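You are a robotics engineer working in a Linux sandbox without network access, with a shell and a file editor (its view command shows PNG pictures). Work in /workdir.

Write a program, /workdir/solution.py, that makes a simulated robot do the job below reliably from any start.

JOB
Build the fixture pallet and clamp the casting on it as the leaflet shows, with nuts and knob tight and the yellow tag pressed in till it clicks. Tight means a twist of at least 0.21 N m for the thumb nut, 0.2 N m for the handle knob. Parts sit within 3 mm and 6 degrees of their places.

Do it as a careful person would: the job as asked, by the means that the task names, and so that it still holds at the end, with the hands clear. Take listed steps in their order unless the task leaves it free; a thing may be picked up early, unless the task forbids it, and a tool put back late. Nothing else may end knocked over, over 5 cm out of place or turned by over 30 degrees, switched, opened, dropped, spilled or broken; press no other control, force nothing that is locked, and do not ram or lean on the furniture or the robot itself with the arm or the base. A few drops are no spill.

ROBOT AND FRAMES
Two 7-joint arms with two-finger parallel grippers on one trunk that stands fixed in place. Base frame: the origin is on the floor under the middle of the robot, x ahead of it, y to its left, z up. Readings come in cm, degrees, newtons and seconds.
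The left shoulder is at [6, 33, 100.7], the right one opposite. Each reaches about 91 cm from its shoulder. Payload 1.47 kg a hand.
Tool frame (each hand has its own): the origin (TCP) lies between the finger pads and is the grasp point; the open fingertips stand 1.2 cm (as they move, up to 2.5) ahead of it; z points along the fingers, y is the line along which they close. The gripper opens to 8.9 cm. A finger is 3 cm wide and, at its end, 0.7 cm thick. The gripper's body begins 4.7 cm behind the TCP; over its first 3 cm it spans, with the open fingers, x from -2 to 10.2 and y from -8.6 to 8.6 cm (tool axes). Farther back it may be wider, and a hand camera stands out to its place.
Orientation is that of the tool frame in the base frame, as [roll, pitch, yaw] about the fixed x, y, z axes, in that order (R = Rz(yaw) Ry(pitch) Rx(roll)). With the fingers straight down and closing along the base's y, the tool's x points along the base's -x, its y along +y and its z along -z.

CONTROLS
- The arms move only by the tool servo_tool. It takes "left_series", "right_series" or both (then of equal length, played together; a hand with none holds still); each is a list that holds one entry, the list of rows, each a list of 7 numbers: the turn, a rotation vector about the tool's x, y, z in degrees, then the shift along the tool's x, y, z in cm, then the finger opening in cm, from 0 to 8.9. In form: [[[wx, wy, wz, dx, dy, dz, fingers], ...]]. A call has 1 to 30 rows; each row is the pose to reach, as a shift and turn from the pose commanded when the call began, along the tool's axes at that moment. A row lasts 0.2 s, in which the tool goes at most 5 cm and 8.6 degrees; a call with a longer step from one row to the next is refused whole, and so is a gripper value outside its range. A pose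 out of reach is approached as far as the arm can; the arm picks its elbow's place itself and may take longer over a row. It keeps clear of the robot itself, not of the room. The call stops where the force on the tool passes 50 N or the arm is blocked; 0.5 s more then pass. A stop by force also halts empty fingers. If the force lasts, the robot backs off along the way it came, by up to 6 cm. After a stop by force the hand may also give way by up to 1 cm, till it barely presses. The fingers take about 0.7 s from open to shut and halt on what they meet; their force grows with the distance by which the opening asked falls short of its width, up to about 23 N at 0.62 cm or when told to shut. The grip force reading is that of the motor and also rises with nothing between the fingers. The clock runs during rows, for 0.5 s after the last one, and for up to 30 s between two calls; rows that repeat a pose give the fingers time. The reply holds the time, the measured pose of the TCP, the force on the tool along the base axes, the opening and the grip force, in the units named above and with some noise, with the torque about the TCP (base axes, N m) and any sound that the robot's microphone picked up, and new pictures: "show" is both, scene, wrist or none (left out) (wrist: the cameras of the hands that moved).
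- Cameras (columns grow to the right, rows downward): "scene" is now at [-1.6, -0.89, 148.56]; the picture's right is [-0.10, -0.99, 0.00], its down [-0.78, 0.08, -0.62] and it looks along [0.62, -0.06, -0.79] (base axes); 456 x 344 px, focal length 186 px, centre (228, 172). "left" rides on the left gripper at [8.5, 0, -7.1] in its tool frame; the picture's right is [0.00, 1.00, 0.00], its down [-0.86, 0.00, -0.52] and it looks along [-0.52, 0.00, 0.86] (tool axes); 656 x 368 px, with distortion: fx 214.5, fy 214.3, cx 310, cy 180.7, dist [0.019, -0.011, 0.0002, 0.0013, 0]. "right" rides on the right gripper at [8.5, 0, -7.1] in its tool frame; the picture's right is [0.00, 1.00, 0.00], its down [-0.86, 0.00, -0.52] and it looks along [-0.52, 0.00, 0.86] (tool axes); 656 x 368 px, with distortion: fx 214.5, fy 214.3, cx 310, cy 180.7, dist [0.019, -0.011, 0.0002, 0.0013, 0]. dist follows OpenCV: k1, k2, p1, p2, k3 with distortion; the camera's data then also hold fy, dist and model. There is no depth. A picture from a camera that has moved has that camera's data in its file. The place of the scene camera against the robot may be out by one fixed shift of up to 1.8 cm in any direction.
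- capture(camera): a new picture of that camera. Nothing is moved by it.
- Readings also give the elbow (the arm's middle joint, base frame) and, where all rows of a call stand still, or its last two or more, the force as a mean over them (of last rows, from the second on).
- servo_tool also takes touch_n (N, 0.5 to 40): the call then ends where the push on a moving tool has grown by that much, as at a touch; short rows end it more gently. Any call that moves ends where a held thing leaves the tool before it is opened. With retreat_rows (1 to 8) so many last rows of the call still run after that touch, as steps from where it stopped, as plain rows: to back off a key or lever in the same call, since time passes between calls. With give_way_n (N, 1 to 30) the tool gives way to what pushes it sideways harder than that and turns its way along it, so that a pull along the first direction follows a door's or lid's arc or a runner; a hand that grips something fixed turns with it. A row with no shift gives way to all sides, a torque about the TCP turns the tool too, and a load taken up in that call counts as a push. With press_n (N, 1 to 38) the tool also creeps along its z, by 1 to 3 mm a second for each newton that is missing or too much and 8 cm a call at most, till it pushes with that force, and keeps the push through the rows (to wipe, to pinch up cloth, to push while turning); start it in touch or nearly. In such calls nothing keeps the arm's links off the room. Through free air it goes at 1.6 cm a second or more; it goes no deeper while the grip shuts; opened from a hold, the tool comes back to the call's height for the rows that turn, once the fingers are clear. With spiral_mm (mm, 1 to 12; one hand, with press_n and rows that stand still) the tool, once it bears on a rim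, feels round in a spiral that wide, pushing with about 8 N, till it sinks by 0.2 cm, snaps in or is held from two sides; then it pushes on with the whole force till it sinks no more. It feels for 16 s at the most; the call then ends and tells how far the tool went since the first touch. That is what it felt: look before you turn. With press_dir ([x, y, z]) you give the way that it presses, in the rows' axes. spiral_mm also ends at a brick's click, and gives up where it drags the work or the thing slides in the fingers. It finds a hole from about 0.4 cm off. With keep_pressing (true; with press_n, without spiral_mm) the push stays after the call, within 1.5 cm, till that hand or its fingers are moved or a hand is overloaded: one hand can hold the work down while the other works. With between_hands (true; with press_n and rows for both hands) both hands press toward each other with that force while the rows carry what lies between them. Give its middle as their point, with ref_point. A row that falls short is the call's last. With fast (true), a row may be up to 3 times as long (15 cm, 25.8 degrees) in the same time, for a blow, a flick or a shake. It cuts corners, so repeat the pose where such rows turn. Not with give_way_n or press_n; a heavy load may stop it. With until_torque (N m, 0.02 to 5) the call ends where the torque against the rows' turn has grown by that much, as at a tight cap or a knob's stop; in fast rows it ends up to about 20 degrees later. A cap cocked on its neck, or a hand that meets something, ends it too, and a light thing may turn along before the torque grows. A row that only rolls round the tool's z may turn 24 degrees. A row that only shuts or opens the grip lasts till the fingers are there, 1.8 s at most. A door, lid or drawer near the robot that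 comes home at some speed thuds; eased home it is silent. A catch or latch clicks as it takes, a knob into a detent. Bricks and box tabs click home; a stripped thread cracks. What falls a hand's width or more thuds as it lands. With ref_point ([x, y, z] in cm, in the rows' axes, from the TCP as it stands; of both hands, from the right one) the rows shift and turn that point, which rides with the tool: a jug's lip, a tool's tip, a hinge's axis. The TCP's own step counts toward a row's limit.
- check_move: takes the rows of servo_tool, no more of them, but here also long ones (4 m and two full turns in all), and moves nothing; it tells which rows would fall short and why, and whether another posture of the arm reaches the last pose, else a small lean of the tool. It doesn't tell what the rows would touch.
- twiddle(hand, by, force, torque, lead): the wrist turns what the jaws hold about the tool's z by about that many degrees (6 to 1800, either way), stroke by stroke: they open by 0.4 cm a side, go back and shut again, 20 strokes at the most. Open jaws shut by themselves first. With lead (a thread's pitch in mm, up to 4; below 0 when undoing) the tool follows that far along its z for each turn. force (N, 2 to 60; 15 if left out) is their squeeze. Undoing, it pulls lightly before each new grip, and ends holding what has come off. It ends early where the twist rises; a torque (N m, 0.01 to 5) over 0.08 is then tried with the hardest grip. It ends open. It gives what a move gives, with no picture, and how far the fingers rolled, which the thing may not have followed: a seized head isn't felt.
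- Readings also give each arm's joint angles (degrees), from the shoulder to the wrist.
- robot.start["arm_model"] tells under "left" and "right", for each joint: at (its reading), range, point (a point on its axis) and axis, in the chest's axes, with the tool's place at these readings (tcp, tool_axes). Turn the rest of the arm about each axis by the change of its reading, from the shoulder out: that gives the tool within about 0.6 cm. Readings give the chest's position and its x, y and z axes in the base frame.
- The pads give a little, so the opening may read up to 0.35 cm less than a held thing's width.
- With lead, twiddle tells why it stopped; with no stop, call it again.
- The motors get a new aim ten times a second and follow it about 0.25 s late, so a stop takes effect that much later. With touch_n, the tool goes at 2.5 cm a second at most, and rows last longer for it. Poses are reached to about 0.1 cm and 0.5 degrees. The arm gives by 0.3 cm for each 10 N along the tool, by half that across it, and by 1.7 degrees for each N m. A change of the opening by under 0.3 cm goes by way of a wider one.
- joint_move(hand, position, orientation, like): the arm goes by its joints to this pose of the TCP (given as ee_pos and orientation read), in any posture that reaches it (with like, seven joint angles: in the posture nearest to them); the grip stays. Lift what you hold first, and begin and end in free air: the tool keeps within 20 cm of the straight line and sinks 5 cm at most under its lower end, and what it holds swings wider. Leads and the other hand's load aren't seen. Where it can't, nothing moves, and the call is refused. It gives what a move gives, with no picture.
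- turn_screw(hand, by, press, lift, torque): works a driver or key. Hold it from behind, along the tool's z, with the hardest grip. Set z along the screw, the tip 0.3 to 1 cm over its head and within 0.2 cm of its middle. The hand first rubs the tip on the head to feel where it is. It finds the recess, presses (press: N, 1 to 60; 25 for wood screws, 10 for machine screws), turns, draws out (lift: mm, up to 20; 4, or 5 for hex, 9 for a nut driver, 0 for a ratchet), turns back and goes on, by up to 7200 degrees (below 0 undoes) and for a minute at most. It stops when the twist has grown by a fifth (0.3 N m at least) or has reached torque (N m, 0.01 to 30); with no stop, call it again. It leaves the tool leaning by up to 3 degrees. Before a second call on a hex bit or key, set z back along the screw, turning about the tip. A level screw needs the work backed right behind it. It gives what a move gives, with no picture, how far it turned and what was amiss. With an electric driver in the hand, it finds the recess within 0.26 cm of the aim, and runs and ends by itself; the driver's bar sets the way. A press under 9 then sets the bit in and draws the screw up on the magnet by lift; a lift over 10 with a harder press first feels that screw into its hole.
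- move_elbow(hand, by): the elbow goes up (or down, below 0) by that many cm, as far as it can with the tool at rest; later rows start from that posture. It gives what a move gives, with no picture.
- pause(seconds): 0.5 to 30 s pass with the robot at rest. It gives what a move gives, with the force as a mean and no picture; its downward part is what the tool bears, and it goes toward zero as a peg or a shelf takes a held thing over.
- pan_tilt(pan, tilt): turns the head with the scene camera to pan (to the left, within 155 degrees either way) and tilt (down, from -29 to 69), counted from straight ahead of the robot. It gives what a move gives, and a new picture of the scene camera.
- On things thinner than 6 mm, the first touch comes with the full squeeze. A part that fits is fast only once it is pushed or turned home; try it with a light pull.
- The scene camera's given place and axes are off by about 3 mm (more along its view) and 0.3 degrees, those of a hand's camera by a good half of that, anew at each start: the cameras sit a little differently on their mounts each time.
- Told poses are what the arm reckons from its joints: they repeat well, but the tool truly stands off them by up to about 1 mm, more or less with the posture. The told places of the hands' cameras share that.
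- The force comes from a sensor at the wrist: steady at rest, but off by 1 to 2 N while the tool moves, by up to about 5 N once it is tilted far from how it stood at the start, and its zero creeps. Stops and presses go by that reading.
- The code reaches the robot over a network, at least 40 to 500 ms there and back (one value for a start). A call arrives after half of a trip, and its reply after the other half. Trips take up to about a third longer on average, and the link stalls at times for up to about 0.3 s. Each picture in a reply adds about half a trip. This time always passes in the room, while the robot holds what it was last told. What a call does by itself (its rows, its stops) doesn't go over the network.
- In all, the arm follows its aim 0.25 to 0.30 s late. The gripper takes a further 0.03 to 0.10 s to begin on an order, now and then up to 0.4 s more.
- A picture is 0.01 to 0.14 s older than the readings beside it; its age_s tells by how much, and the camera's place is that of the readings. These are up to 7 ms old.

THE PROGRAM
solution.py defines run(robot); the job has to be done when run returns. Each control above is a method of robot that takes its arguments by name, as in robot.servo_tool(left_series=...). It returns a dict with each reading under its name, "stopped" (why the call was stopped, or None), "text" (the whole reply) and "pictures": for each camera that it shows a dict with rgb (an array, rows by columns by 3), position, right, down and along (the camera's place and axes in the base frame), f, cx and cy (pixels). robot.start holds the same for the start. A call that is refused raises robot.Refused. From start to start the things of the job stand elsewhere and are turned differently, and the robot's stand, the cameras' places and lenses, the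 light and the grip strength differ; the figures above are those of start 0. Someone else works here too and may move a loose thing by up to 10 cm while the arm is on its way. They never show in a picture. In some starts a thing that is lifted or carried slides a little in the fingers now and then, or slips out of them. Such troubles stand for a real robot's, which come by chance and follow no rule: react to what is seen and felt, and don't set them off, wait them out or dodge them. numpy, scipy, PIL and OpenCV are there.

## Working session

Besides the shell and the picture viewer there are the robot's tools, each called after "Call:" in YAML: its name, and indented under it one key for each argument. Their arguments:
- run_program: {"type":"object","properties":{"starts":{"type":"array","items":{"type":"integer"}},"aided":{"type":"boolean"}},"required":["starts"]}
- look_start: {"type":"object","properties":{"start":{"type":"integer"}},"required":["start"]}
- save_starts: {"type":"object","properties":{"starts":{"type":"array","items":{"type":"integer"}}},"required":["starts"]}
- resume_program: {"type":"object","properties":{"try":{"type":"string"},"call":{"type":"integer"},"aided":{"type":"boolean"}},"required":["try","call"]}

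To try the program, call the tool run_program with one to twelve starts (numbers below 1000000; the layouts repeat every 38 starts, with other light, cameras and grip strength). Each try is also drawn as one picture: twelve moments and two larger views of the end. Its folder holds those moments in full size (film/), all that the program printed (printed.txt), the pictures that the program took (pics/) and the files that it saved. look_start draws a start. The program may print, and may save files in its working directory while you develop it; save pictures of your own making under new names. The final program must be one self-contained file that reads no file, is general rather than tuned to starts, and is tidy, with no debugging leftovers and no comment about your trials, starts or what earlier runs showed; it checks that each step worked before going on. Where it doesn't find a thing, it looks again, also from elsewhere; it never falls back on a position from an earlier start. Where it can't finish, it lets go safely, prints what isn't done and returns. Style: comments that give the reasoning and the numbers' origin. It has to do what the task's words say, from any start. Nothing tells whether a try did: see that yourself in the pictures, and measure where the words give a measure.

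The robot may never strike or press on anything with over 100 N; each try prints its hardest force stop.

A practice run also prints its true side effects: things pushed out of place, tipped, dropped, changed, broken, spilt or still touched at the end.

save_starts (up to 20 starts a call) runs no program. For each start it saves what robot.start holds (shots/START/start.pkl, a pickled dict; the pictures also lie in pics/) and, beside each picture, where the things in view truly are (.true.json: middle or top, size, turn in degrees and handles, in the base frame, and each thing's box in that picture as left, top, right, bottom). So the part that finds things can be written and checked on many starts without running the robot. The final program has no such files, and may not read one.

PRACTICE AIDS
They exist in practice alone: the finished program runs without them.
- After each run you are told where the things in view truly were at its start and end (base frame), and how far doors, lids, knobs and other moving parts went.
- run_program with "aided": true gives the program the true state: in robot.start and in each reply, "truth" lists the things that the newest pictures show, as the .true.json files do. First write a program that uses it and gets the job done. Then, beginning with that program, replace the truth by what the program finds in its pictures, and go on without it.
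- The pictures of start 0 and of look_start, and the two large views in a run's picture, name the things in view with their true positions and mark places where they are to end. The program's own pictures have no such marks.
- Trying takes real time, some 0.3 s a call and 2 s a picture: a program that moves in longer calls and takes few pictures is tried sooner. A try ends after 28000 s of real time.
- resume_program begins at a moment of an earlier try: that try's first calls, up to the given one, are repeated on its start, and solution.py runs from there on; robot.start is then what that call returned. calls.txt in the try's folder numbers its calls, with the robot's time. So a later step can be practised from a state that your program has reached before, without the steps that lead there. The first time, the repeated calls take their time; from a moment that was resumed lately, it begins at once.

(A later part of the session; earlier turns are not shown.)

```bash
cd /workdir; cat src/3_vision.py src/4_world.py
```

```text
# ---------------------------------------------------------------- pictures

def ramp(value, low, high):
    return np.clip((value - low) / (high - low), 0, 1)


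def blur(image, sigma):
    return cv2.GaussianBlur(image, (0, 0), sigma)


def sample(image, u, v):
    return cv2.remap(image, u.astype(np.float32), v.astype(np.float32), cv2.INTER_LINEAR)


def edge_field(image):
    """Edge strength and direction as a vector at twice the angle, so that dark-on-light equals light-on-dark.

    It is divided by the contrast nearby: faint steel on the grey table then counts like orange on blue.
    """
    dx, dy = (cv2.Scharr(image, -1, *d, scale=1 / 32) for d in ((1, 0), (0, 1)))
    xx, xy, yy = ((a * b).sum(2) for a, b in ((dx, dx), (dx, dy), (dy, dy)))
    contrast = blur(xx + yy, 2.5) + 3 * np.median((xx + yy)[::4, ::4]) + 0.5
    return np.dstack([xx - yy, 2 * xy]) / (2 * contrast[..., None])


class View:
    """One picture, freed of distortion, with its camera's pose and the maps that shapes are matched against."""

    def __init__(self, picture, mount=None, opening=None):
        self.K = np.array([[picture['f'], 0, picture['cx']], [0, picture.get('fy', picture['f']), picture['cy']],
                           [0, 0, 1.]])
        size = picture['rgb'].shape[1::-1]
        maps = cv2.initUndistortRectifyMap(self.K, np.array(picture.get('dist', [0] * 5), float), None, self.K,
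                                           size, cv2.CV_32FC1)
        self.rgb = cv2.remap(np.asarray(picture['rgb']), *maps, cv2.INTER_CUBIC, borderMode=cv2.BORDER_REPLICATE)
        self.told = pose(picture['position'], np.transpose([picture['right'], picture['down'], picture['along']]))
        self.mount = np.eye(4) if mount is None else mount
        free = np.zeros(size[::-1], np.uint8)
        free[3:-3, 3:-3] = 1
        if opening is not None:
            free[-24:] = 0          # the gripper's body
            self.hide_fingers(free, opening)
        self.free = self.open = free      # free of the gripper; and also of tall things in the way

    @property
    def pose(self):
        return self.told @ self.mount

    @property
    def eye(self):
        return self.pose[:3, 3]

    def hide_fingers(self, free, opening):
        axes = np.array([[0, 1, 0], [-0.857, 0, -0.515], [-0.515, 0, 0.857]])   # the camera in the tool frame
        for low, high in gripper_boxes(opening)[:10]:
            q = (grid(*zip(low, high)) - CAMERA) @ axes.T @ self.K.T
            cv2.fillConvexPoly(free, cv2.convexHull(np.round(q[:, :2] / q[:, 2:]).astype(np.int32)), 0)
        free[:] = cv2.erode(free, np.ones((7, 7), np.uint8))

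    def project(self, points, T=None):
        """Column, row and depth of points given in the base frame, or in the frames T."""
        M = (self.K @ inverse(self.pose)[:3] @ (np.eye(4) if T is None else T)).astype(np.float32)
        q = M[..., :3] @ np.swapaxes(np.asarray(points, np.float32), -1, -2) + M[..., 3:]
        depth = np.maximum(q[..., 2, :], 0.1)
        return q[..., 0, :] / depth, q[..., 1, :] / depth, depth

    def sees(self, points):
        u, v, depth = self.project(np.reshape(points, (-1, 3)))
        rows, columns = self.free.shape
        return (depth > 3) & (self.open[np.clip(v, 0, rows - 1).astype(int), np.clip(u, 0, columns - 1).astype(int)] > 0)

    def hide(self, bodies):
        self.open = self.free.copy()
        for points in bodies:
            u, v, depth = self.project(points)
            if depth.min() > 2:
                outline = cv2.convexHull(np.c_[u, v].astype(np.int32))
                cv2.fillConvexPoly(self.open, outline, 0)
                cv2.polylines(self.open, [outline], True, 0, 5)

    def from_above(self, middle, half, scale):
        """Grey picture of a level square round middle; rows run along x and columns along y."""
        a = np.arange(-int(half * scale), int(half * scale) + 1) / scale
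        u, v, _ = self.project(grid(a, a, [0]) + middle)
        return sample(self.rgb, u.reshape(len(a), -1), v.reshape(len(a), -1)).astype(np.float32).mean(2)

    # Each map takes up to 3 MB, so only about as many are kept as one search of the table's 18 pictures needs.

    @functools.lru_cache(60)
    def edges(self, softness, kind):
        """The edges and whether a pixel is free, as suits a 'plain', a 'coloured' or a 'glaring' part."""
        if softness:
            gain = np.float32([np.hypot(1, softness / 1.1)] * 2 + [1])      # makes up for what the blur takes
            return blur(self.edges(0, kind), softness) * gain
        image = self.rgb.astype(np.float32)
        if kind == 'glaring':       # the streak along a lying steel bar would pass for its side
            grey = image.mean(2)
            table = cv2.medianBlur(cv2.resize(grey, None, fx=1 / 8, fy=1 / 8, interpolation=cv2.INTER_AREA).astype(np.uint8), 9)
            table = np.maximum(cv2.resize(table, grey.shape[::-1]), np.median(grey[::4, ::4]))
            image *= np.minimum(1, 1.05 * table / (grey + 0.01))[..., None]
        field = edge_field(blur(image, 0.7))
        if kind == 'coloured':      # edges of hue know neither shadow nor glare
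            field = 0.7 * field + 0.4 * edge_field(blur(self.balanced()[..., :2] * 150, 0.7))
        return np.dstack([field * self.free[..., None], self.free]).astype(np.float32)

    @functools.lru_cache(20)
    def balanced(self):
        """Log red/green, log blue/green and log brightness, each against the grey of the surroundings."""
        r, g, b = cv2.split(np.log(blur(self.rgb.astype(np.float32), 0.7) + 8))
        planes = np.dstack([r - g, b - g, np.maximum(r, np.maximum(g, b))])
        some = planes[::4, ::4][self.free[::4, ::4] > 0]
        grey = some[(np.abs(some[:, 0] - some[:, 1]) < 0.4) & (some[:, 2] > 4.5)]
        return planes - (np.median(grey, 0) if len(grey) > 200 else np.float32([0, 0, 5.1]))

    @functools.lru_cache(20)
    def colour(self, name):
        """How well each pixel fits a colour, 0 to 1, paired with whether it is free of the gripper."""
        return np.dstack([COLOURS[name](*cv2.split(self.balanced())) * self.free, self.free]).astype(np.float32)

    @functools.lru_cache(20)
    def redness(self):
        return np.dstack([blur(self.balanced()[..., 0], 1.0), self.free]).astype(np.float32)

    def busy(self):
        """The density of edges round each pixel."""
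        return blur(np.linalg.norm(self.edges(1.5, 'plain')[..., :2], axis=2) ** 2, 6)

    def around(self, name):
        """The share of a colour and the density of edges round each pixel, and whether it is free."""
        return np.dstack([blur(self.colour(name)[..., 0], 3), self.busy, self.free]).astype(np.float32)


def lying_bar(shape, poses):
    return shape in (POST, SLEEVE) and abs(poses[0, 2, 2]) < 0.6


def match(shape, poses, views, softness=0, thin=1):
    """For each pose: how well the shape's outline lies on edges, how well its colour fits, and the pixels of outline seen."""
    sums = np.zeros((4, len(poses)))
    kind = 'coloured' if shape.colour in BRIGHT else 'glaring' if lying_bar(shape, poses) else 'plain'
    for view in views:
        shown = np.flatnonzero(view.sees(poses[:, :3, 3])) if len(poses) > 500 else np.arange(len(poses))
        for chunk in np.array_split(shown, len(shown) // 1000 + 1) if len(shown) else []:
            T, which = shape.facing(poses[chunk], view.eye)
            edges = shape.outlines[which, ::thin]
            u, v, depth = view.project(edges[..., :3], T)
            du, dv, _ = view.project(edges[..., :3] + edges[..., 3:], T)
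            du, dv = du - u, dv - v
            length = np.hypot(du, dv) + 1e-6
            found = sample(view.edges(softness, kind), u, v)
            weight = length * thin * (depth > 3)
            along = (found[..., 0] * (dv * dv - du * du) - found[..., 1] * 2 * du * dv) / length ** 2
            sums[:2, chunk] += (weight * along).sum(1), (weight * found[..., 2]).sum(1)
            u, v, depth = view.project(shape.inside, T)
            sums[2:, chunk] += (sample(view.colour(shape.colour), u, v) / depth[..., None]).sum(1).T
    # The added 30 pixels of outline keep a scrap at the picture's border from scoring high.
    return sums[0] / (sums[1] + 30), sums[2] / (sums[3] + 1e-6), sums[1]


def warmth(shape, poses, views):
    """How clearly a lying steel bar stands out on both sides.

    Its outline drowns in its own shadow and glare, but it mirrors the room and so is some 3 % redder than the table.
    """
    radius, low, high = shape.solids[0]
    points = grid([0], np.array([-1.6, -0.45, 0.45, 1.6]) * radius, np.linspace(low + 0.3, high - 0.3, 6))
    sums = np.zeros((2, len(poses)))
    for view in views:
        shown = np.flatnonzero(view.sees(poses[:, :3, 3]))
        for chunk in np.array_split(shown, len(shown) // 5000 + 1) if len(shown) else []:
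            u, v, depth = view.project(points, shape.facing(poses[chunk], view.eye)[0])
            red, free = np.moveaxis(sample(view.redness(), u, v).reshape(-1, 4, 6, 2), -1, 0)
            sides = np.clip((red[:, 1:3].mean(1, keepdims=True) - red[:, ::3]) / 0.025, -0.5, 1)
            weight = free.min(1) / depth.mean(1, keepdims=True)
            sums[:, chunk] += (weight * (sides.mean(1) + sides.min(1)) / 2).sum(1), weight.sum(1)
    return sums[0] / (sums[1] + 0.05)


def unevenness(shape, poses, views):
    """The spread of log brightness over the top of a nut or the tag: up to 0.05 on the flat head, twice that or more
    if the part is upturned. The outline fits about as well either way up.
    """
    points = np.vstack([circle(radius, shape.high, 14) for radius in ((0.68, 0.82, 0.96) if shape is NUT else (0.3, 0.6, 0.85))])
    sums = np.zeros((2, len(poses)))
    for view in views:
        u, v, depth = view.project(points, poses)
        weight = sample(view.open, u, v).min(1) / depth.mean(1)
        sums += weight * np.minimum(sample(view.balanced()[..., 2], u, v).std(1), 0.15), weight
    return sums[0] / (sums[1] + 1e-6)


def merit(shape, poses, views, softness=0, thin=1, held=False):
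    """About 0.5 to 0.9 for a part that is really there, and up to 0.35 for chance."""
    edge, colour, _ = match(shape, poses, views, softness, thin)
    score = edge + 0.6 * (np.minimum(colour, 0.85) - 0.85)
    if lying_bar(shape, poses) and not held:
        score += 0.5 * (warmth(shape, poses, views) - 0.35)
    if shape in (NUT, TAG) and not softness and poses[0, 2, 2] > 0.9:
        score -= 2 * np.maximum(unevenness(shape, poses, views) - 0.05, 0)
    return score + 0.1 * (shape is NUT and poses[0, 2, 2] < -0.9)      # the glare on its bevel blurs the edges


def fit(shape, start, views, reach, axes=np.eye(3), rounds=7, cost=None, held=False):
    """The best pose near start, by cross-entropy search, and its merit.

    reach holds the spreads of shift and turn along the given axes; a zero keeps that freedom fixed.
    cost gives a penalty for poses that are unlikely.
    """
    reach = np.array(reach, float)
    loose = np.flatnonzero(reach)
    mean, spread = np.zeros(len(loose)), np.diag(reach[loose] ** 2)
    pixel = min(np.linalg.norm(v.eye - start[:3, 3]) / v.K[0, 0] for v in views)
    lever = np.array([1, 1, 1] + [np.radians(shape.radius) * 0.6] * 3)[loose] / pixel

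    def moved(steps):
        full = np.zeros((len(steps), 6))
        full[:, loose] = steps
        return pose(start[:3, 3] + full[:, :3] @ axes.T, turn(full[:, 3:] @ axes.T) @ start[:3, :3])

    for left in range(rounds, 0, -1):
        pixels = np.sqrt(np.mean(np.diag(spread) * lever ** 2))
        softness = 0 if left < 3 or pixels < 1.5 else 1.5 if pixels < 4 else 3
        steps = RANDOM.multivariate_normal(mean, spread, 30 * len(loose))
        poses = moved(steps)
        score = merit(shape, poses, views, softness, 2 if softness else 1, held) - (cost(poses) if cost else 0)
        best = steps[np.argsort(-score)[:4 * len(loose)]]
        mean, spread = best.mean(0), 0.15 * spread + np.cov(best.T, bias=True)
    best = moved([mean])
    if shape in (CASTING, FINGER) and reach[5]:
        best[0] = (by_lugs if shape is CASTING else by_hole)(best[0], views)
    return best[0], merit(shape, best, views, held=held)[0] - (cost(best)[0] if cost else 0)


def by_lugs(T, views):
    """The casting's pose, turned so that the lugs' dark holes lie amid their bright rims; its outline hardly tells."""
    poses, score = T @ spin(Z, np.arange(-18, 18, 0.5)), 0
    points = (LUGS[:, None] + np.vstack([[0, 0, 0], circle(0.42, 0, 6)])).reshape(-1, 3)
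    for view in views:
        u, v, _ = view.project(points, poses)
        light, free = (sample(image, u, v).reshape(len(poses), -1, 7) for image in (view.balanced()[..., 2], view.open))
        score += (np.clip(light[..., 1:].mean(2) - light[..., 0], -0.3, 0.6) * free.min(2)).sum(1)
    return poses[np.argmax(score)]


def by_hole(T, views):
    """The clamp finger's pose, turned end for end if its face is clearly less even where the hole should not be."""
    poses, uneven = T @ spin(Z, [0, 180]), np.zeros(2)
    for view in views:
        facing = unit(view.eye - T[:3, 3]) @ T[:3, 2]
        u, v, depth = view.project(np.vstack([circle(r, 0.5 * np.sign(facing), 8, -1.1) for r in (0.1, 0.35, 0.6)]), poses)
        uneven += sample(view.balanced(), u, v).std(1).sum(1) * sample(view.open, u, v).min() * facing ** 2 / depth.mean()
    return poses[int(uneven[1] > 1.15 * uneven[0])]


# ---------------------------------------------------------------- the pallet

PLATE = 77.2        # height of the pallet's top
# The bushes in the pallet's frame (x away from the robot), with the radii of their bright rings.
BUSHES = np.array([[7.4, 4.0, 0], [7.4, -4.0, 0], [-7.4, 4.0, 0], [-7.4, -4.0, 0], [10.6, -6.6, 0], [-10.4, 6.2, 0]])
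BUSH_RINGS = [(0.62, 1.03)] * 5 + [(0.85, 1.25)]


def peak(score):
    """Where a map is highest, to a fraction of a cell, counted from its middle; None if on its border."""
    i, j = np.unravel_index(score.argmax(), score.shape)
    if not (0 < i < score.shape[0] - 1 and 0 < j < score.shape[1] - 1):
        return None
    shift = [0.5 * (a - c) / (a - 2 * b + c - 1e-9) for a, b, c in (score[i - 1:i + 2, j], score[i, j - 1:j + 2])]
    return np.array([i, j]) + shift - (np.array(score.shape) - 1) / 2


def rough_pallet(scene):
    """The pallet within about 3 cm, as the dark plate with its tongue in the head's picture."""
    middle = np.array([60, 5, PLATE])
    template = np.ones((82, 47), np.float32)        # 2 cells a cm, centred on the plate
    template[16:66, 6:41] = template[5:16, 14:33] = 0
    score = cv2.matchTemplate(np.log(scene.from_above(middle, 48, 2) + 10), template[:72], cv2.TM_CCOEFF_NORMED)
    found = peak(score)
    if found is None or score.max() < 0.5:
        return None
    return pose(middle + np.r_[found / 2 + (2.5, 0), 0])


def sight_bushes(view, pallet, slack):
    """The pixels of the bushes that show whole within slack of where they are expected."""
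    sightings = []
    for k, place in enumerate(apply(pallet, BUSHES)):
        if view.sees(place + circle(1.6, 0, 6)).all() and angle(view.eye - place, Z) < 58:
            inner, outer = BUSH_RINGS[k]
            a = np.arange(-int(12 * outer + 5), int(12 * outer + 5) + 1) / 12
            radius = np.hypot(*np.meshgrid(a, a))
            template = blur(((radius > inner) & (radius < outer)).astype(np.float32), 1.2)
            score = cv2.matchTemplate(view.from_above(place, outer + 0.45 + slack, 12), template, cv2.TM_CCOEFF_NORMED)
            found = peak(score)
            if found is not None and score.max() > 0.8:
                u, v, _ = view.project([place + np.r_[found / 12, 0]])
                sightings.append((k, u[0], v[0]))
    return sightings


def small(step):
    """A pose from a shift and a turn."""
    return pose(step[:3], turn(step[3:6]))


def calibrate(views, pallet):
    """Finds the pallet and how each camera truly sits on its hand, from the bushes seen at many turns of the wrists.

    views maps each hand to its views, which get the corrected mounts. Returns the pallet, what each arm's own
    error adds to its place, and the number of sightings by the worse camera.
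    """
    def unpack(v):
        return pose(pallet[:3, 3] + v[:3], turn(Z * v[3]) @ pallet[:3, :3]), v[4:16].reshape(2, 6), v[16:].reshape(2, 3)

    def misses(v):
        place, mounts, errors = unpack(v)
        # The cameras are off by about 0.2 cm and 0.2 degrees, the arms by up to 0.1 cm, a sighting by 0.3 pixels.
        rows = [v[4:16] / 0.2, v[16:] / 0.06, [(place[2, 3] - PLATE) / 0.03]]
        for side, mount, error in zip(views, mounts, errors):
            for view, sightings in seen[side]:
                view.mount = small(mount)
                u, w, _ = view.project(apply(place, BUSHES[sightings[:, 0].astype(int)]) + error)
                rows += [(u - sightings[:, 1]) / 0.3, (w - sightings[:, 2]) / 0.3]
        return np.concatenate(rows)

    # Bushes lie 3.7 cm apart at the least, so first try starts that are near enough not to mix them up.
    starts = [pose(np.r_[shift, 0]) @ pallet for shift in grid((-3, -1.5, 0, 1.5, 3), (-1.5, 0, 1.5))]
    pallet = max(starts, key=lambda T: sum(len(sight_bushes(v, T, 1.1)) for side in views for v in views[side]))
    for slack in (1.3, 0.4):
        seen = {side: [(v, np.array(s)) for v in views[side] if (s := sight_bushes(v, pallet, slack))] for side in views}
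        result = least_squares(lambda v: misses(v - 10), np.full(22, 10.), loss='soft_l1', diff_step=1e-3)
        pallet, mounts, errors = unpack(result.x - 10)
        for side, mount in zip(views, mounts):
            for view in views[side]:
                view.mount = small(mount)
    return pallet, dict(zip(views, errors)), min(sum(len(s) for _, s in seen[side]) for side in views)
```

```bash
cd /workdir; cat src/5_find.py
```

```text
# ---------------------------------------------------------------- the table and what lies on it

# The studs in the pallet's frame: x, y and the height of the tip over the plate.
CENTRE_STUD, HANDLE_STUD = np.array([0, 0, 8.45]), np.array([-15.2, 0, 2.75])
CLAMP_STUDS = np.array([[9.5, 7.55, 11.55], [-9.5, -7.55, 11.55]])
DOWELS = np.array([[-15.2, 3.2, 0.9], [-15.2, -3.2, 0.9]])
TONGUE = -0.3           # the top of the pallet's tongue against the plate
CELL = 0.2              # of the height map

UPRIGHT, LYING, ON_SIDE, INVERTED = np.eye(3), turn(Y * 90), turn(X * 90), turn(X * 180)
PROPPED = turn(Y * 61)      # a nut or the tag on the rims of both its head and its stem
# How each part can rest: its axes, and the turn about the vertical after which it looks the same (0: any turn).
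RESTS = {
    POST: [(UPRIGHT, 0), (LYING, 360), (INVERTED, 0)],
    TAG: [(UPRIGHT, 0), (INVERTED, 0), (LYING, 360), (PROPPED, 360)],
    DATUM: [(UPRIGHT, 0), (LYING, 360)],
    PILLAR: [(UPRIGHT, 0), (LYING, 180)],
    SPIGOT: [(UPRIGHT, 0), (INVERTED, 0)],
    NUT: [(UPRIGHT, 0), (LYING, 360), (INVERTED, 0), (PROPPED, 360)],
    BLOCK: [(UPRIGHT, 180), (ON_SIDE, 180)],
    KNOB: [(UPRIGHT, 0), (INVERTED, 0), (LYING, 360)],
    SLEEVE: [(UPRIGHT, 0), (LYING, 180)],
    CASTING: [(UPRIGHT, 36)],
    FINGER: [(UPRIGHT, 360), (ON_SIDE, 360)],
    WASHER: [(UPRIGHT, 0)],
}


# The merit that a part usually exceeds when it is fitted in the right attitude.
SURE = {POST: 0.5, TAG: 0.55, DATUM: 0.5, PILLAR: 0.7, SPIGOT: 0.65, NUT: 0.58, BLOCK: 0.6, KNOB: 0.42, SLEEVE: 0.55,
        CASTING: 0.65, FINGER: 0.62, WASHER: 0.7}
INVENTORY = [POST] * 4 + [NUT] * 3 + [SLEEVE, FINGER, WASHER] * 2 + [TAG, DATUM, PILLAR, SPIGOT, BLOCK, KNOB, CASTING]


class Thing:
    def __init__(self, shape, T=None, merit=0.0):
        self.shape, self.pose, self.merit = shape, T, merit
        self.leaning = self.perched = False     # on an edge; part of the way down its bush or stud
        self.checked = self.moved = self.placed = False

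    @property
    def place(self):
        return self.pose[:3, 3]


class World:
    """What is known of the table: the pallet, the rack, the leaflet and the parts."""

    def __init__(self, pallet):
        self.pallet, self.rack, self.leaflet = pallet, None, None
        self.things = [Thing(shape) for shape in INVENTORY]
        self.blanks = []        # (shape, place) where a closer look showed no such part

    def on_pallet(self, point):
        return apply(self.pallet, [point])[0]

    def others(self, thing=None):
        return [other for other in self.things if other.pose is not None and other is not thing]

    def loose(self, shape=None):
        return [thing for thing in self.things if not thing.placed and shape in (None, thing.shape)]

    def on_rack(self, places):
        return apply(self.rack, np.pad(places, ((0, 0), (0, 1))))

    def on_table(self, points, margin=0):
        """The table runs from 24.5 before the pallet's middle and 60 to either side; the leaflet closes it off."""
        x, y, _ = np.moveaxis(apply(inverse(self.pallet), points), -1, 0)
        inside = (x > margin - 24.5) & (x < 32) & (abs(y) < 60 - margin)
        if self.leaflet is not None:
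            q = apply(inverse(self.leaflet), points)
            inside &= (q[..., 2] > margin) | (abs(q[..., 1]) > 23.5 + margin)
        return inside

    def floor(self, points, shape=None):
        """The height of the table, rack, pallet or casting that a part of that shape would rest on at points."""
        x, y, _ = np.moveaxis(apply(inverse(self.pallet), points), -1, 0)
        height = np.where((abs(x) < 12.5) & (abs(y) < 8.75), PLATE,
                          np.where((abs(x + 15) < 2.7) & (abs(y) < 4.6), PLATE + TONGUE, TABLE))
        if self.rack is not None:
            q = apply(inverse(self.rack), points)
            height = np.where((abs(q[..., 0]) < 15.5) & (abs(q[..., 1]) < 13.5), TABLE + 1.6, height)
        casting = self.things[-1]
        if casting.pose is not None and shape is not CASTING:
            inside = np.linalg.norm(points[..., :2] - casting.place[:2], axis=-1) < 9.1
            height = np.where(inside, casting.place[2] - 1.2, height)
        return height

    def gap(self, shape, poses):
        """How far the part hangs over what is under it (below 0: sinks in). Stems and washers may be in the rack."""
        inner = apply(poses, shape.surface * (0.9, 0.9, 1))     # a hair's overlap with an edge bears nothing
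        gap = (apply(poses, shape.surface)[..., 2] - self.floor(inner, shape)).min(-1)
        if self.rack is not None:
            local = apply(inverse(self.rack), poses[:, :3, 3])[:, None, :2]
            upright = poses[:, 2, 2] > 0.97
            if shape in (POST, TAG, DATUM):
                gap += (shape.solids[0][1] - shape.low) * (upright & (np.linalg.norm(local - RACK_HOLES, axis=2).min(1) < 0.6))
            if shape is WASHER:     # the pins have a collar 0.8 high
                gap -= 0.8 * (np.linalg.norm(local - RACK_PINS, axis=2).min(1) < 0.6)
        return gap

    def settled(self, shape, poses):
        return pose(poses[:, :3, 3] - np.outer(self.gap(shape, poses), Z), poses[:, :3, :3])

    def find_rack(self, views):
        places = grid(span(-25, 25, 2), span(-55, 55, 2), [TABLE + 0.8 - PLATE])
        poses = self.pallet @ pose(places)
        start = poses[match(RACK, poses, views, 3, 4)[1].argmax()]
        start, _ = fit(RACK, start, views, (2, 2, 0, 0, 0, 5))
        self.rack, score = fit(RACK, start, views, (0.4, 0.4, 0, 0, 0, 1.5))
        if score < 0.25:
            self.rack = None
        return self.rack is not None

    def find_leaflet(self, views, scene):
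        """It stands behind the pallet, leaning back by 30 degrees; the head sees all of it, the hands its foot."""
        sheet = spin(Y, -60) @ pose((15.9, 0, 0))
        starts = grid(span(12, 34, 1), span(-36, 36, 1.5), span(-20, 20, 4))
        poses = self.pallet @ pose(np.c_[starts[:, :2], np.full(len(starts), TABLE - PLATE)],
                                   turn(np.outer(starts[:, 2], Z))) @ sheet
        best = poses[np.argsort(-merit(LEAFLET, poses, [scene], 1.5, 2))[:200]]
        start = best[merit(LEAFLET, best, views + [scene], 3, 2).argmax()]
        self.leaflet, score = fit(LEAFLET, start, views + [scene], (1, 1.2, 0, 0, 0, 3), rounds=9)
        return score

    def studs(self):
        return apply(self.pallet, np.vstack([CENTRE_STUD, HANDLE_STUD, CLAMP_STUDS, DOWELS]))

    def heights(self, without=(), also=()):
        """A map of the top of everything; cell (i, j) lies at x = i CELL, y = j CELL - 100."""
        top = np.full((int(130 / CELL), int(200 / CELL)), TABLE, np.float32)

        def cover(points, height):
            outline = cv2.convexHull(np.round((points[:, 1::-1] + (100, 0)) / CELL).astype(np.int32))
            x, y, w, h = cv2.boundingRect(outline)
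            patch = top[max(y, 0):y + h, max(x, 0):x + w]
            mask = np.zeros(patch.shape, np.uint8)
            if mask.size:
                cv2.fillConvexPoly(mask, outline - np.int32([max(x, 0), max(y, 0)]), 1)
                patch[mask > 0] = np.maximum(patch[mask > 0], height)

        cover(apply(self.pallet, grid((-12.5, 12.5), (-8.75, 8.75), [0])), PLATE)
        cover(apply(self.pallet, grid((-17.7, 0), (-4.6, 4.6), [0])), PLATE + TONGUE)
        cover(apply(self.pallet, grid((0, 14.3), (-5.5, 5.5), [0])), TABLE + 1.8)      # the base under it
        for sign in (1, -1):        # what stands on the neighbouring tables
            cover(apply(self.pallet, grid((-25, 50), (70 * sign, 80 * sign), [0])), TABLE + 22)
        for x, y, z in self.studs():
            cover(circle(0.4, 0, 8, x, y), z)
        if self.rack is not None:
            cover(apply(self.rack, grid((-15.5, 15.5), (-13.5, 13.5), [0])), TABLE + 1.6)
            for x, y in RACK_PINS:
                cover(apply(self.rack, circle(0.4, 0, 8, x, y)), TABLE + (2.9 if x < 0 else 5.0))
        if self.leaflet is not None:
            for up in span(-15.5, 15.5, 1.0):       # in strips, with 0.5 to spare and the stand behind
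                strip = apply(self.leaflet, grid([up], (-21.5, 21.5), [0.5]))
                cover(np.vstack([strip, strip + 12 * unit(self.leaflet[:3, 0] * (1, 1, 0))]), strip[0, 2] + 0.9)
        for thing in self.things + list(also):
            if thing.pose is None or thing in without:
                continue
            if thing.shape is CASTING:
                for a in range(0, 360, 6):
                    for inner, height in ((9.0, 1.7), (8.0, -0.4)):     # the wall thickens towards the floor
                        cover(apply(thing.pose @ spin(Z, a), grid((inner, 10.1), (-0.6, 0.6), [0])), thing.place[2] + height)
                for x, y, _ in LUGS:
                    cover(apply(thing.pose, circle(0.65, 1.7, 8, x, y)), thing.place[2] + 1.7)
                cover(apply(thing.pose, circle(9.1, 0, 40)), thing.place[2] - 1.2)
                cover(apply(thing.pose, circle(4.75, 0, 24)), thing.place[2] - 0.8)
                continue
            for size, low, high in thing.shape.solids + ([(0.87, 1, 2.7)] if thing.shape.ball else []):
                points = apply(thing.pose, grid((-size[0], size[0]), (-size[1], size[1]), (low, high)) if np.ndim(size)
                               else np.vstack([circle(size, low, 16), circle(size, high, 16)]))
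                cover(points, points[:, 2].max())
        return top

    def hide(self, views, others):
        """Marks in the views what the tall ones among the other parts cover."""
        bodies = [apply(thing.pose, thing.shape.surface[::3]) for thing in others if thing.shape is not CASTING]
        bodies = [points for points in bodies if points[:, 2].max() > TABLE + 4]
        for view in views:
            view.hide(bodies)

    def possible(self, shape, poses, others):
        """Which poses lie on the table and clear of the studs, of the other parts and of the rack's and pallet's sides."""
        points = apply(poses, shape.inside[::2])
        clear = self.on_table(poses[:, None, :3, 3]) & (points[..., 2] > self.floor(points, shape) - 0.1)
        for other in others:
            if np.linalg.norm(poses[:, :3, 3] - other.place, axis=1).min() < shape.radius + other.shape.radius + 1:
                local = apply(inverse(other.pose), points)
                clear &= ~other.shape.holds(local, 0.15)
                if other.shape is CASTING:      # something may have fallen into it, but not into its wall
                    clear &= (abs(np.hypot(local[..., 0], local[..., 1]) - 9.6) > 1.3) | (local[..., 2] < -3)
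        pins = self.studs()[:4, :2]
        if self.rack is not None and shape not in (WASHER, SLEEVE):
            pins = np.vstack([pins, self.on_rack(RACK_PINS)[:, :2]])
        apart_by = np.linalg.norm(poses[:, None, :2, 3] - pins, axis=2).min(1)
        return clear.all(1) & ((apart_by > 0.9) | (poses[:, 2, 3] > PLATE + 3))

    def refine(self, shape, start, views, slack=0.4, leaning=False):
        """Fits a part near start: resting as it is there or, if leaning, in any attitude that touches the floor."""
        views = nearest(views, start[:3, 3])
        if not views:
            return start, -1.0
        swing = np.degrees(slack / shape.radius) * 1.2
        if leaning:
            return fit(shape, start, views, (slack, slack, slack, swing, swing, 0 if shape.round else swing),
                       start[:3, :3], rounds=9, cost=lambda T: 0.4 * np.maximum(abs(self.gap(shape, T)) - 0.15, 0))
        still = shape.round and abs(start[2, 2]) > 0.99
        for _ in range(2):      # once more if it turns out to stand on something else
            T, score = fit(shape, start, views, (slack, slack, 0, 0, 0, 0 if still else swing))
            start = self.settled(shape, T[None])[0]
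            if abs(start[2, 3] - T[2, 3]) < 0.1:
                return T, score
        return T, score - 0.1

    def polish(self, shape, start, views):
        """Like refine, from five starts: an edge is easily taken for its shadow's or for the next one of the part."""
        starts = pose(np.vstack([np.zeros(3), circle(0.6, 0, 4) @ turn(Z * bearing(start[:3, 0] + start[:3, 2])).T])) @ start
        return max((self.refine(shape, T, views, 0.25) for T in starts), key=lambda result: result[1])

    def sure(self, thing):
        """Whether a thing fits well, and is not a small one so near an edge that it may be leaning on it."""
        edge = np.ptp(self.floor(apply(thing.pose, thing.shape.surface * 1.35))) > 0.5
        return thing.merit > SURE[thing.shape] and not (edge and thing.shape in (NUT, TAG, FINGER))

    def lean(self, thing, views):
        """Tries whether a part that fits poorly at rest fits better leaning, as against the rack's edge."""
        shape = thing.shape
        views = nearest(views, thing.place)
        poses = pose(thing.place + RANDOM.normal(0, 0.5, (2500, 3)), Rotation.random(2500, RANDOM).as_matrix())
        poses = self.settled(shape, poses)
        poses = poses[np.argsort(-merit(shape, poses, views, 1.5, 2))]
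        starts = [thing.pose] + list(poses[:3])
        T, score = max((self.refine(shape, start, views, 0.3, True) for start in starts), key=lambda r: r[1])
        # Chance alone gains a little from a slight lean.
        if score > thing.merit + (0.15 if abs(T[2, :3] if shape is FINGER else T[2, 2]).max() > 0.97 else 0.05):
            thing.pose, thing.merit, thing.leaning = T, score - 0.05, True

    def search(self, shape, views, others, near=None, radius=14, rests=None, count=3):
        """Candidates for a part, best first, from a sweep over the ways it can rest at every free place."""
        step = 1.0 if shape is BLOCK else 0.6
        places = apply(self.pallet, grid(span(-25, 32, step), span(-60, 60, step), [TABLE - PLATE]))
        places = places[self.on_table(places) & (near is None or np.linalg.norm(places[:, :2] - near[:2], axis=1) < radius)]
        places[:, 2] = self.floor(places, shape)
        found = []
        for axes, period in rests or RESTS[shape]:
            middles = places - Z * (shape.surface @ axes.T)[:, 2].min()
            if self.rack is not None and axes is UPRIGHT and shape in (WASHER, SLEEVE, POST, TAG, DATUM):
                fixtures = self.on_rack(RACK_PINS if shape in (WASHER, SLEEVE) else RACK_HOLES)
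                middles = np.vstack([middles, self.settled(shape, pose(fixtures))[:, :3, 3]])
            yaws = np.arange(0, period, min(20, 50 / shape.radius)) if period and shape is not CASTING else [0]
            # Where every turn has to be tried, only the likelier places can be afforded.
            middles = middles[promising(shape, middles, views, 2000 if len(yaws) > 1 else None)]
            poses = pose(middles[:, None], turn(np.outer(yaws, Z)) @ axes).reshape(-1, 4, 4)
            poses = poses[self.possible(shape, poses, others)] if len(poses) else poses
            if not len(poses):
                continue
            poses = poses[np.argsort(-merit(shape, poses, views, 3, 4))[:1500]]
            poses = poses[np.argsort(-merit(shape, poses, views, 1.5, 2))]
            for _ in range(count):
                if len(poses):
                    thing = Thing(shape, *self.refine(shape, poses[0], views))
                    if (period == 360 or shape in (NUT, TAG, KNOB)) and thing.merit > 0.2:
                        # The sweep is too coarse to tell the ends apart.
                        other = Thing(shape, *self.refine(shape, end_for_end(shape, thing.pose), views))
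                        thing = max(thing, other, key=lambda t: t.merit)
                    if 0.25 < thing.merit < SURE[shape] + 0.1:
                        thing = max(thing, Thing(shape, *self.polish(shape, thing.pose, views)), key=lambda t: t.merit)
                    thing.merit -= 0.15 * sum(s is shape and np.linalg.norm(p - thing.place) < 3 for s, p in self.blanks)
                    thing.merit -= 0.15 * (shape is POST and axes is INVERTED)      # a fall hardly ever ends so
                    if self.possible(shape, thing.pose[None], others)[0]:
                        found.append(thing)
                    poses = poses[np.linalg.norm(poses[:, :2, 3] - poses[0, :2, 3], axis=1) > 1.5]
        return sorted(found, key=lambda thing: -thing.merit)

    def identify(self, wanted, views, near=None, radius=14):
        """Gives poses to the wanted things, as far as the views show them.

        Parts that are easily told go first, since each takes its place from the rest. Standing posts hide much,
        so they come early; lying ones are hard to see and come late.
        """
        for thing in wanted:
            thing.pose, thing.merit, thing.checked, thing.perched = None, 0.0, False, False
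        order = [CASTING], [BLOCK], [SPIGOT], [PILLAR], [SLEEVE], [WASHER], [DATUM], [POST], [FINGER], [NUT, TAG], [POST], [KNOB]
        for i, kinds in enumerate(order):
            early = kinds in order[i + 1:]
            group = [thing for thing in wanted if thing.shape in kinds and thing.pose is None]
            if not group:
                continue
            others = self.others()
            shapes = [shape for shape in kinds if any(thing.shape is shape for thing in group)]
            self.hide(views, others)
            found = []
            for stage in ['upright'] + ([] if early else ['fallen', 'leaning']):
                for shape in shapes:
                    rests = RESTS[shape][:1] if stage == 'upright' else RESTS[shape][1:]
                    if stage != 'leaning' and rests:
                        found += self.search(shape, views, others, near, radius, rests, len(group) + 2)
                if stage == 'leaning':
                    for thing in apart(found)[:len(group) + 1]:
                        if thing.shape in (PILLAR, FINGER, NUT, TAG, WASHER, DATUM) and thing.merit > -0.1 and not self.sure(thing):
                            for twin in [Thing(shape, thing.pose, -1.0) for shape in shapes if shape is not thing.shape] + [thing]:
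                                self.lean(twin, views)
                                found.append(twin)
                best = apart(found, [thing.shape for thing in group])
                if sum(map(self.sure, best)) == len(group):
                    break
            for thing in group:
                mine = next((t for t in best if t.shape is thing.shape and t.merit > (0.9 if early else 0.45) * SURE[t.shape]), None)
                if mine:
                    best.remove(mine)
                    thing.pose, thing.merit, thing.leaning = mine.pose, mine.merit, mine.leaning


def apart(candidates, shapes=None):
    """The best candidates that don't overlap; with shapes, one for each entry at the most."""
    kept, shapes = [], shapes and list(shapes)
    for thing in sorted(candidates, key=lambda t: -t.merit / SURE[t.shape]):
        inside = apply(thing.pose, np.vstack([thing.shape.inside, [0, 0, 0]]))
        if (shapes is None or thing.shape in shapes) and \
                not any(k.shape.holds(apply(inverse(k.pose), inside), 0.2).mean() > 0.2 for k in kept):
            kept.append(thing)
            if shapes is not None:
                shapes.remove(thing.shape)
    return kept


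def end_for_end(shape, T):
    """The same part with its ends swapped; if it is lying, its main body stays where it is."""
    if shape.round and abs(T[2, 2]) > 0.99:
        return T @ spin(X, 180)
    middle = pose(Z * np.mean(shape.solids[0][1:]))
    body = T @ middle
    return pose(body[:3, 3], turn(Z * 180) @ body[:3, :3]) @ inverse(middle)


def nearest(views, place, count=4):
    return sorted((v for v in views if v.sees(place)[0]), key=lambda v: np.linalg.norm(v.eye - place))[:count]


def promising(shape, middles, views, count):
    """Indices of the middles that are worth a closer look: of the part's colour, with edges round about."""
    sums = np.zeros((3, len(middles)))
    for view in views:
        shown = np.flatnonzero(view.sees(middles))
        if len(shown):
            u, v, _ = view.project(middles[shown])
            sums[:, shown] += sample(view.around(shape.colour), u[None], v[None])[0].T
    colour, busy = sums[:2] / (sums[2] + 0.01)
    if count is None and shape.colour in ('light', 'steel'):       # they have the table's colour
        return np.flatnonzero(sums[2] > 0.5)
    order = np.argsort(-busy * colour)[:count]
    return order[colour[order] > 0.2]
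```

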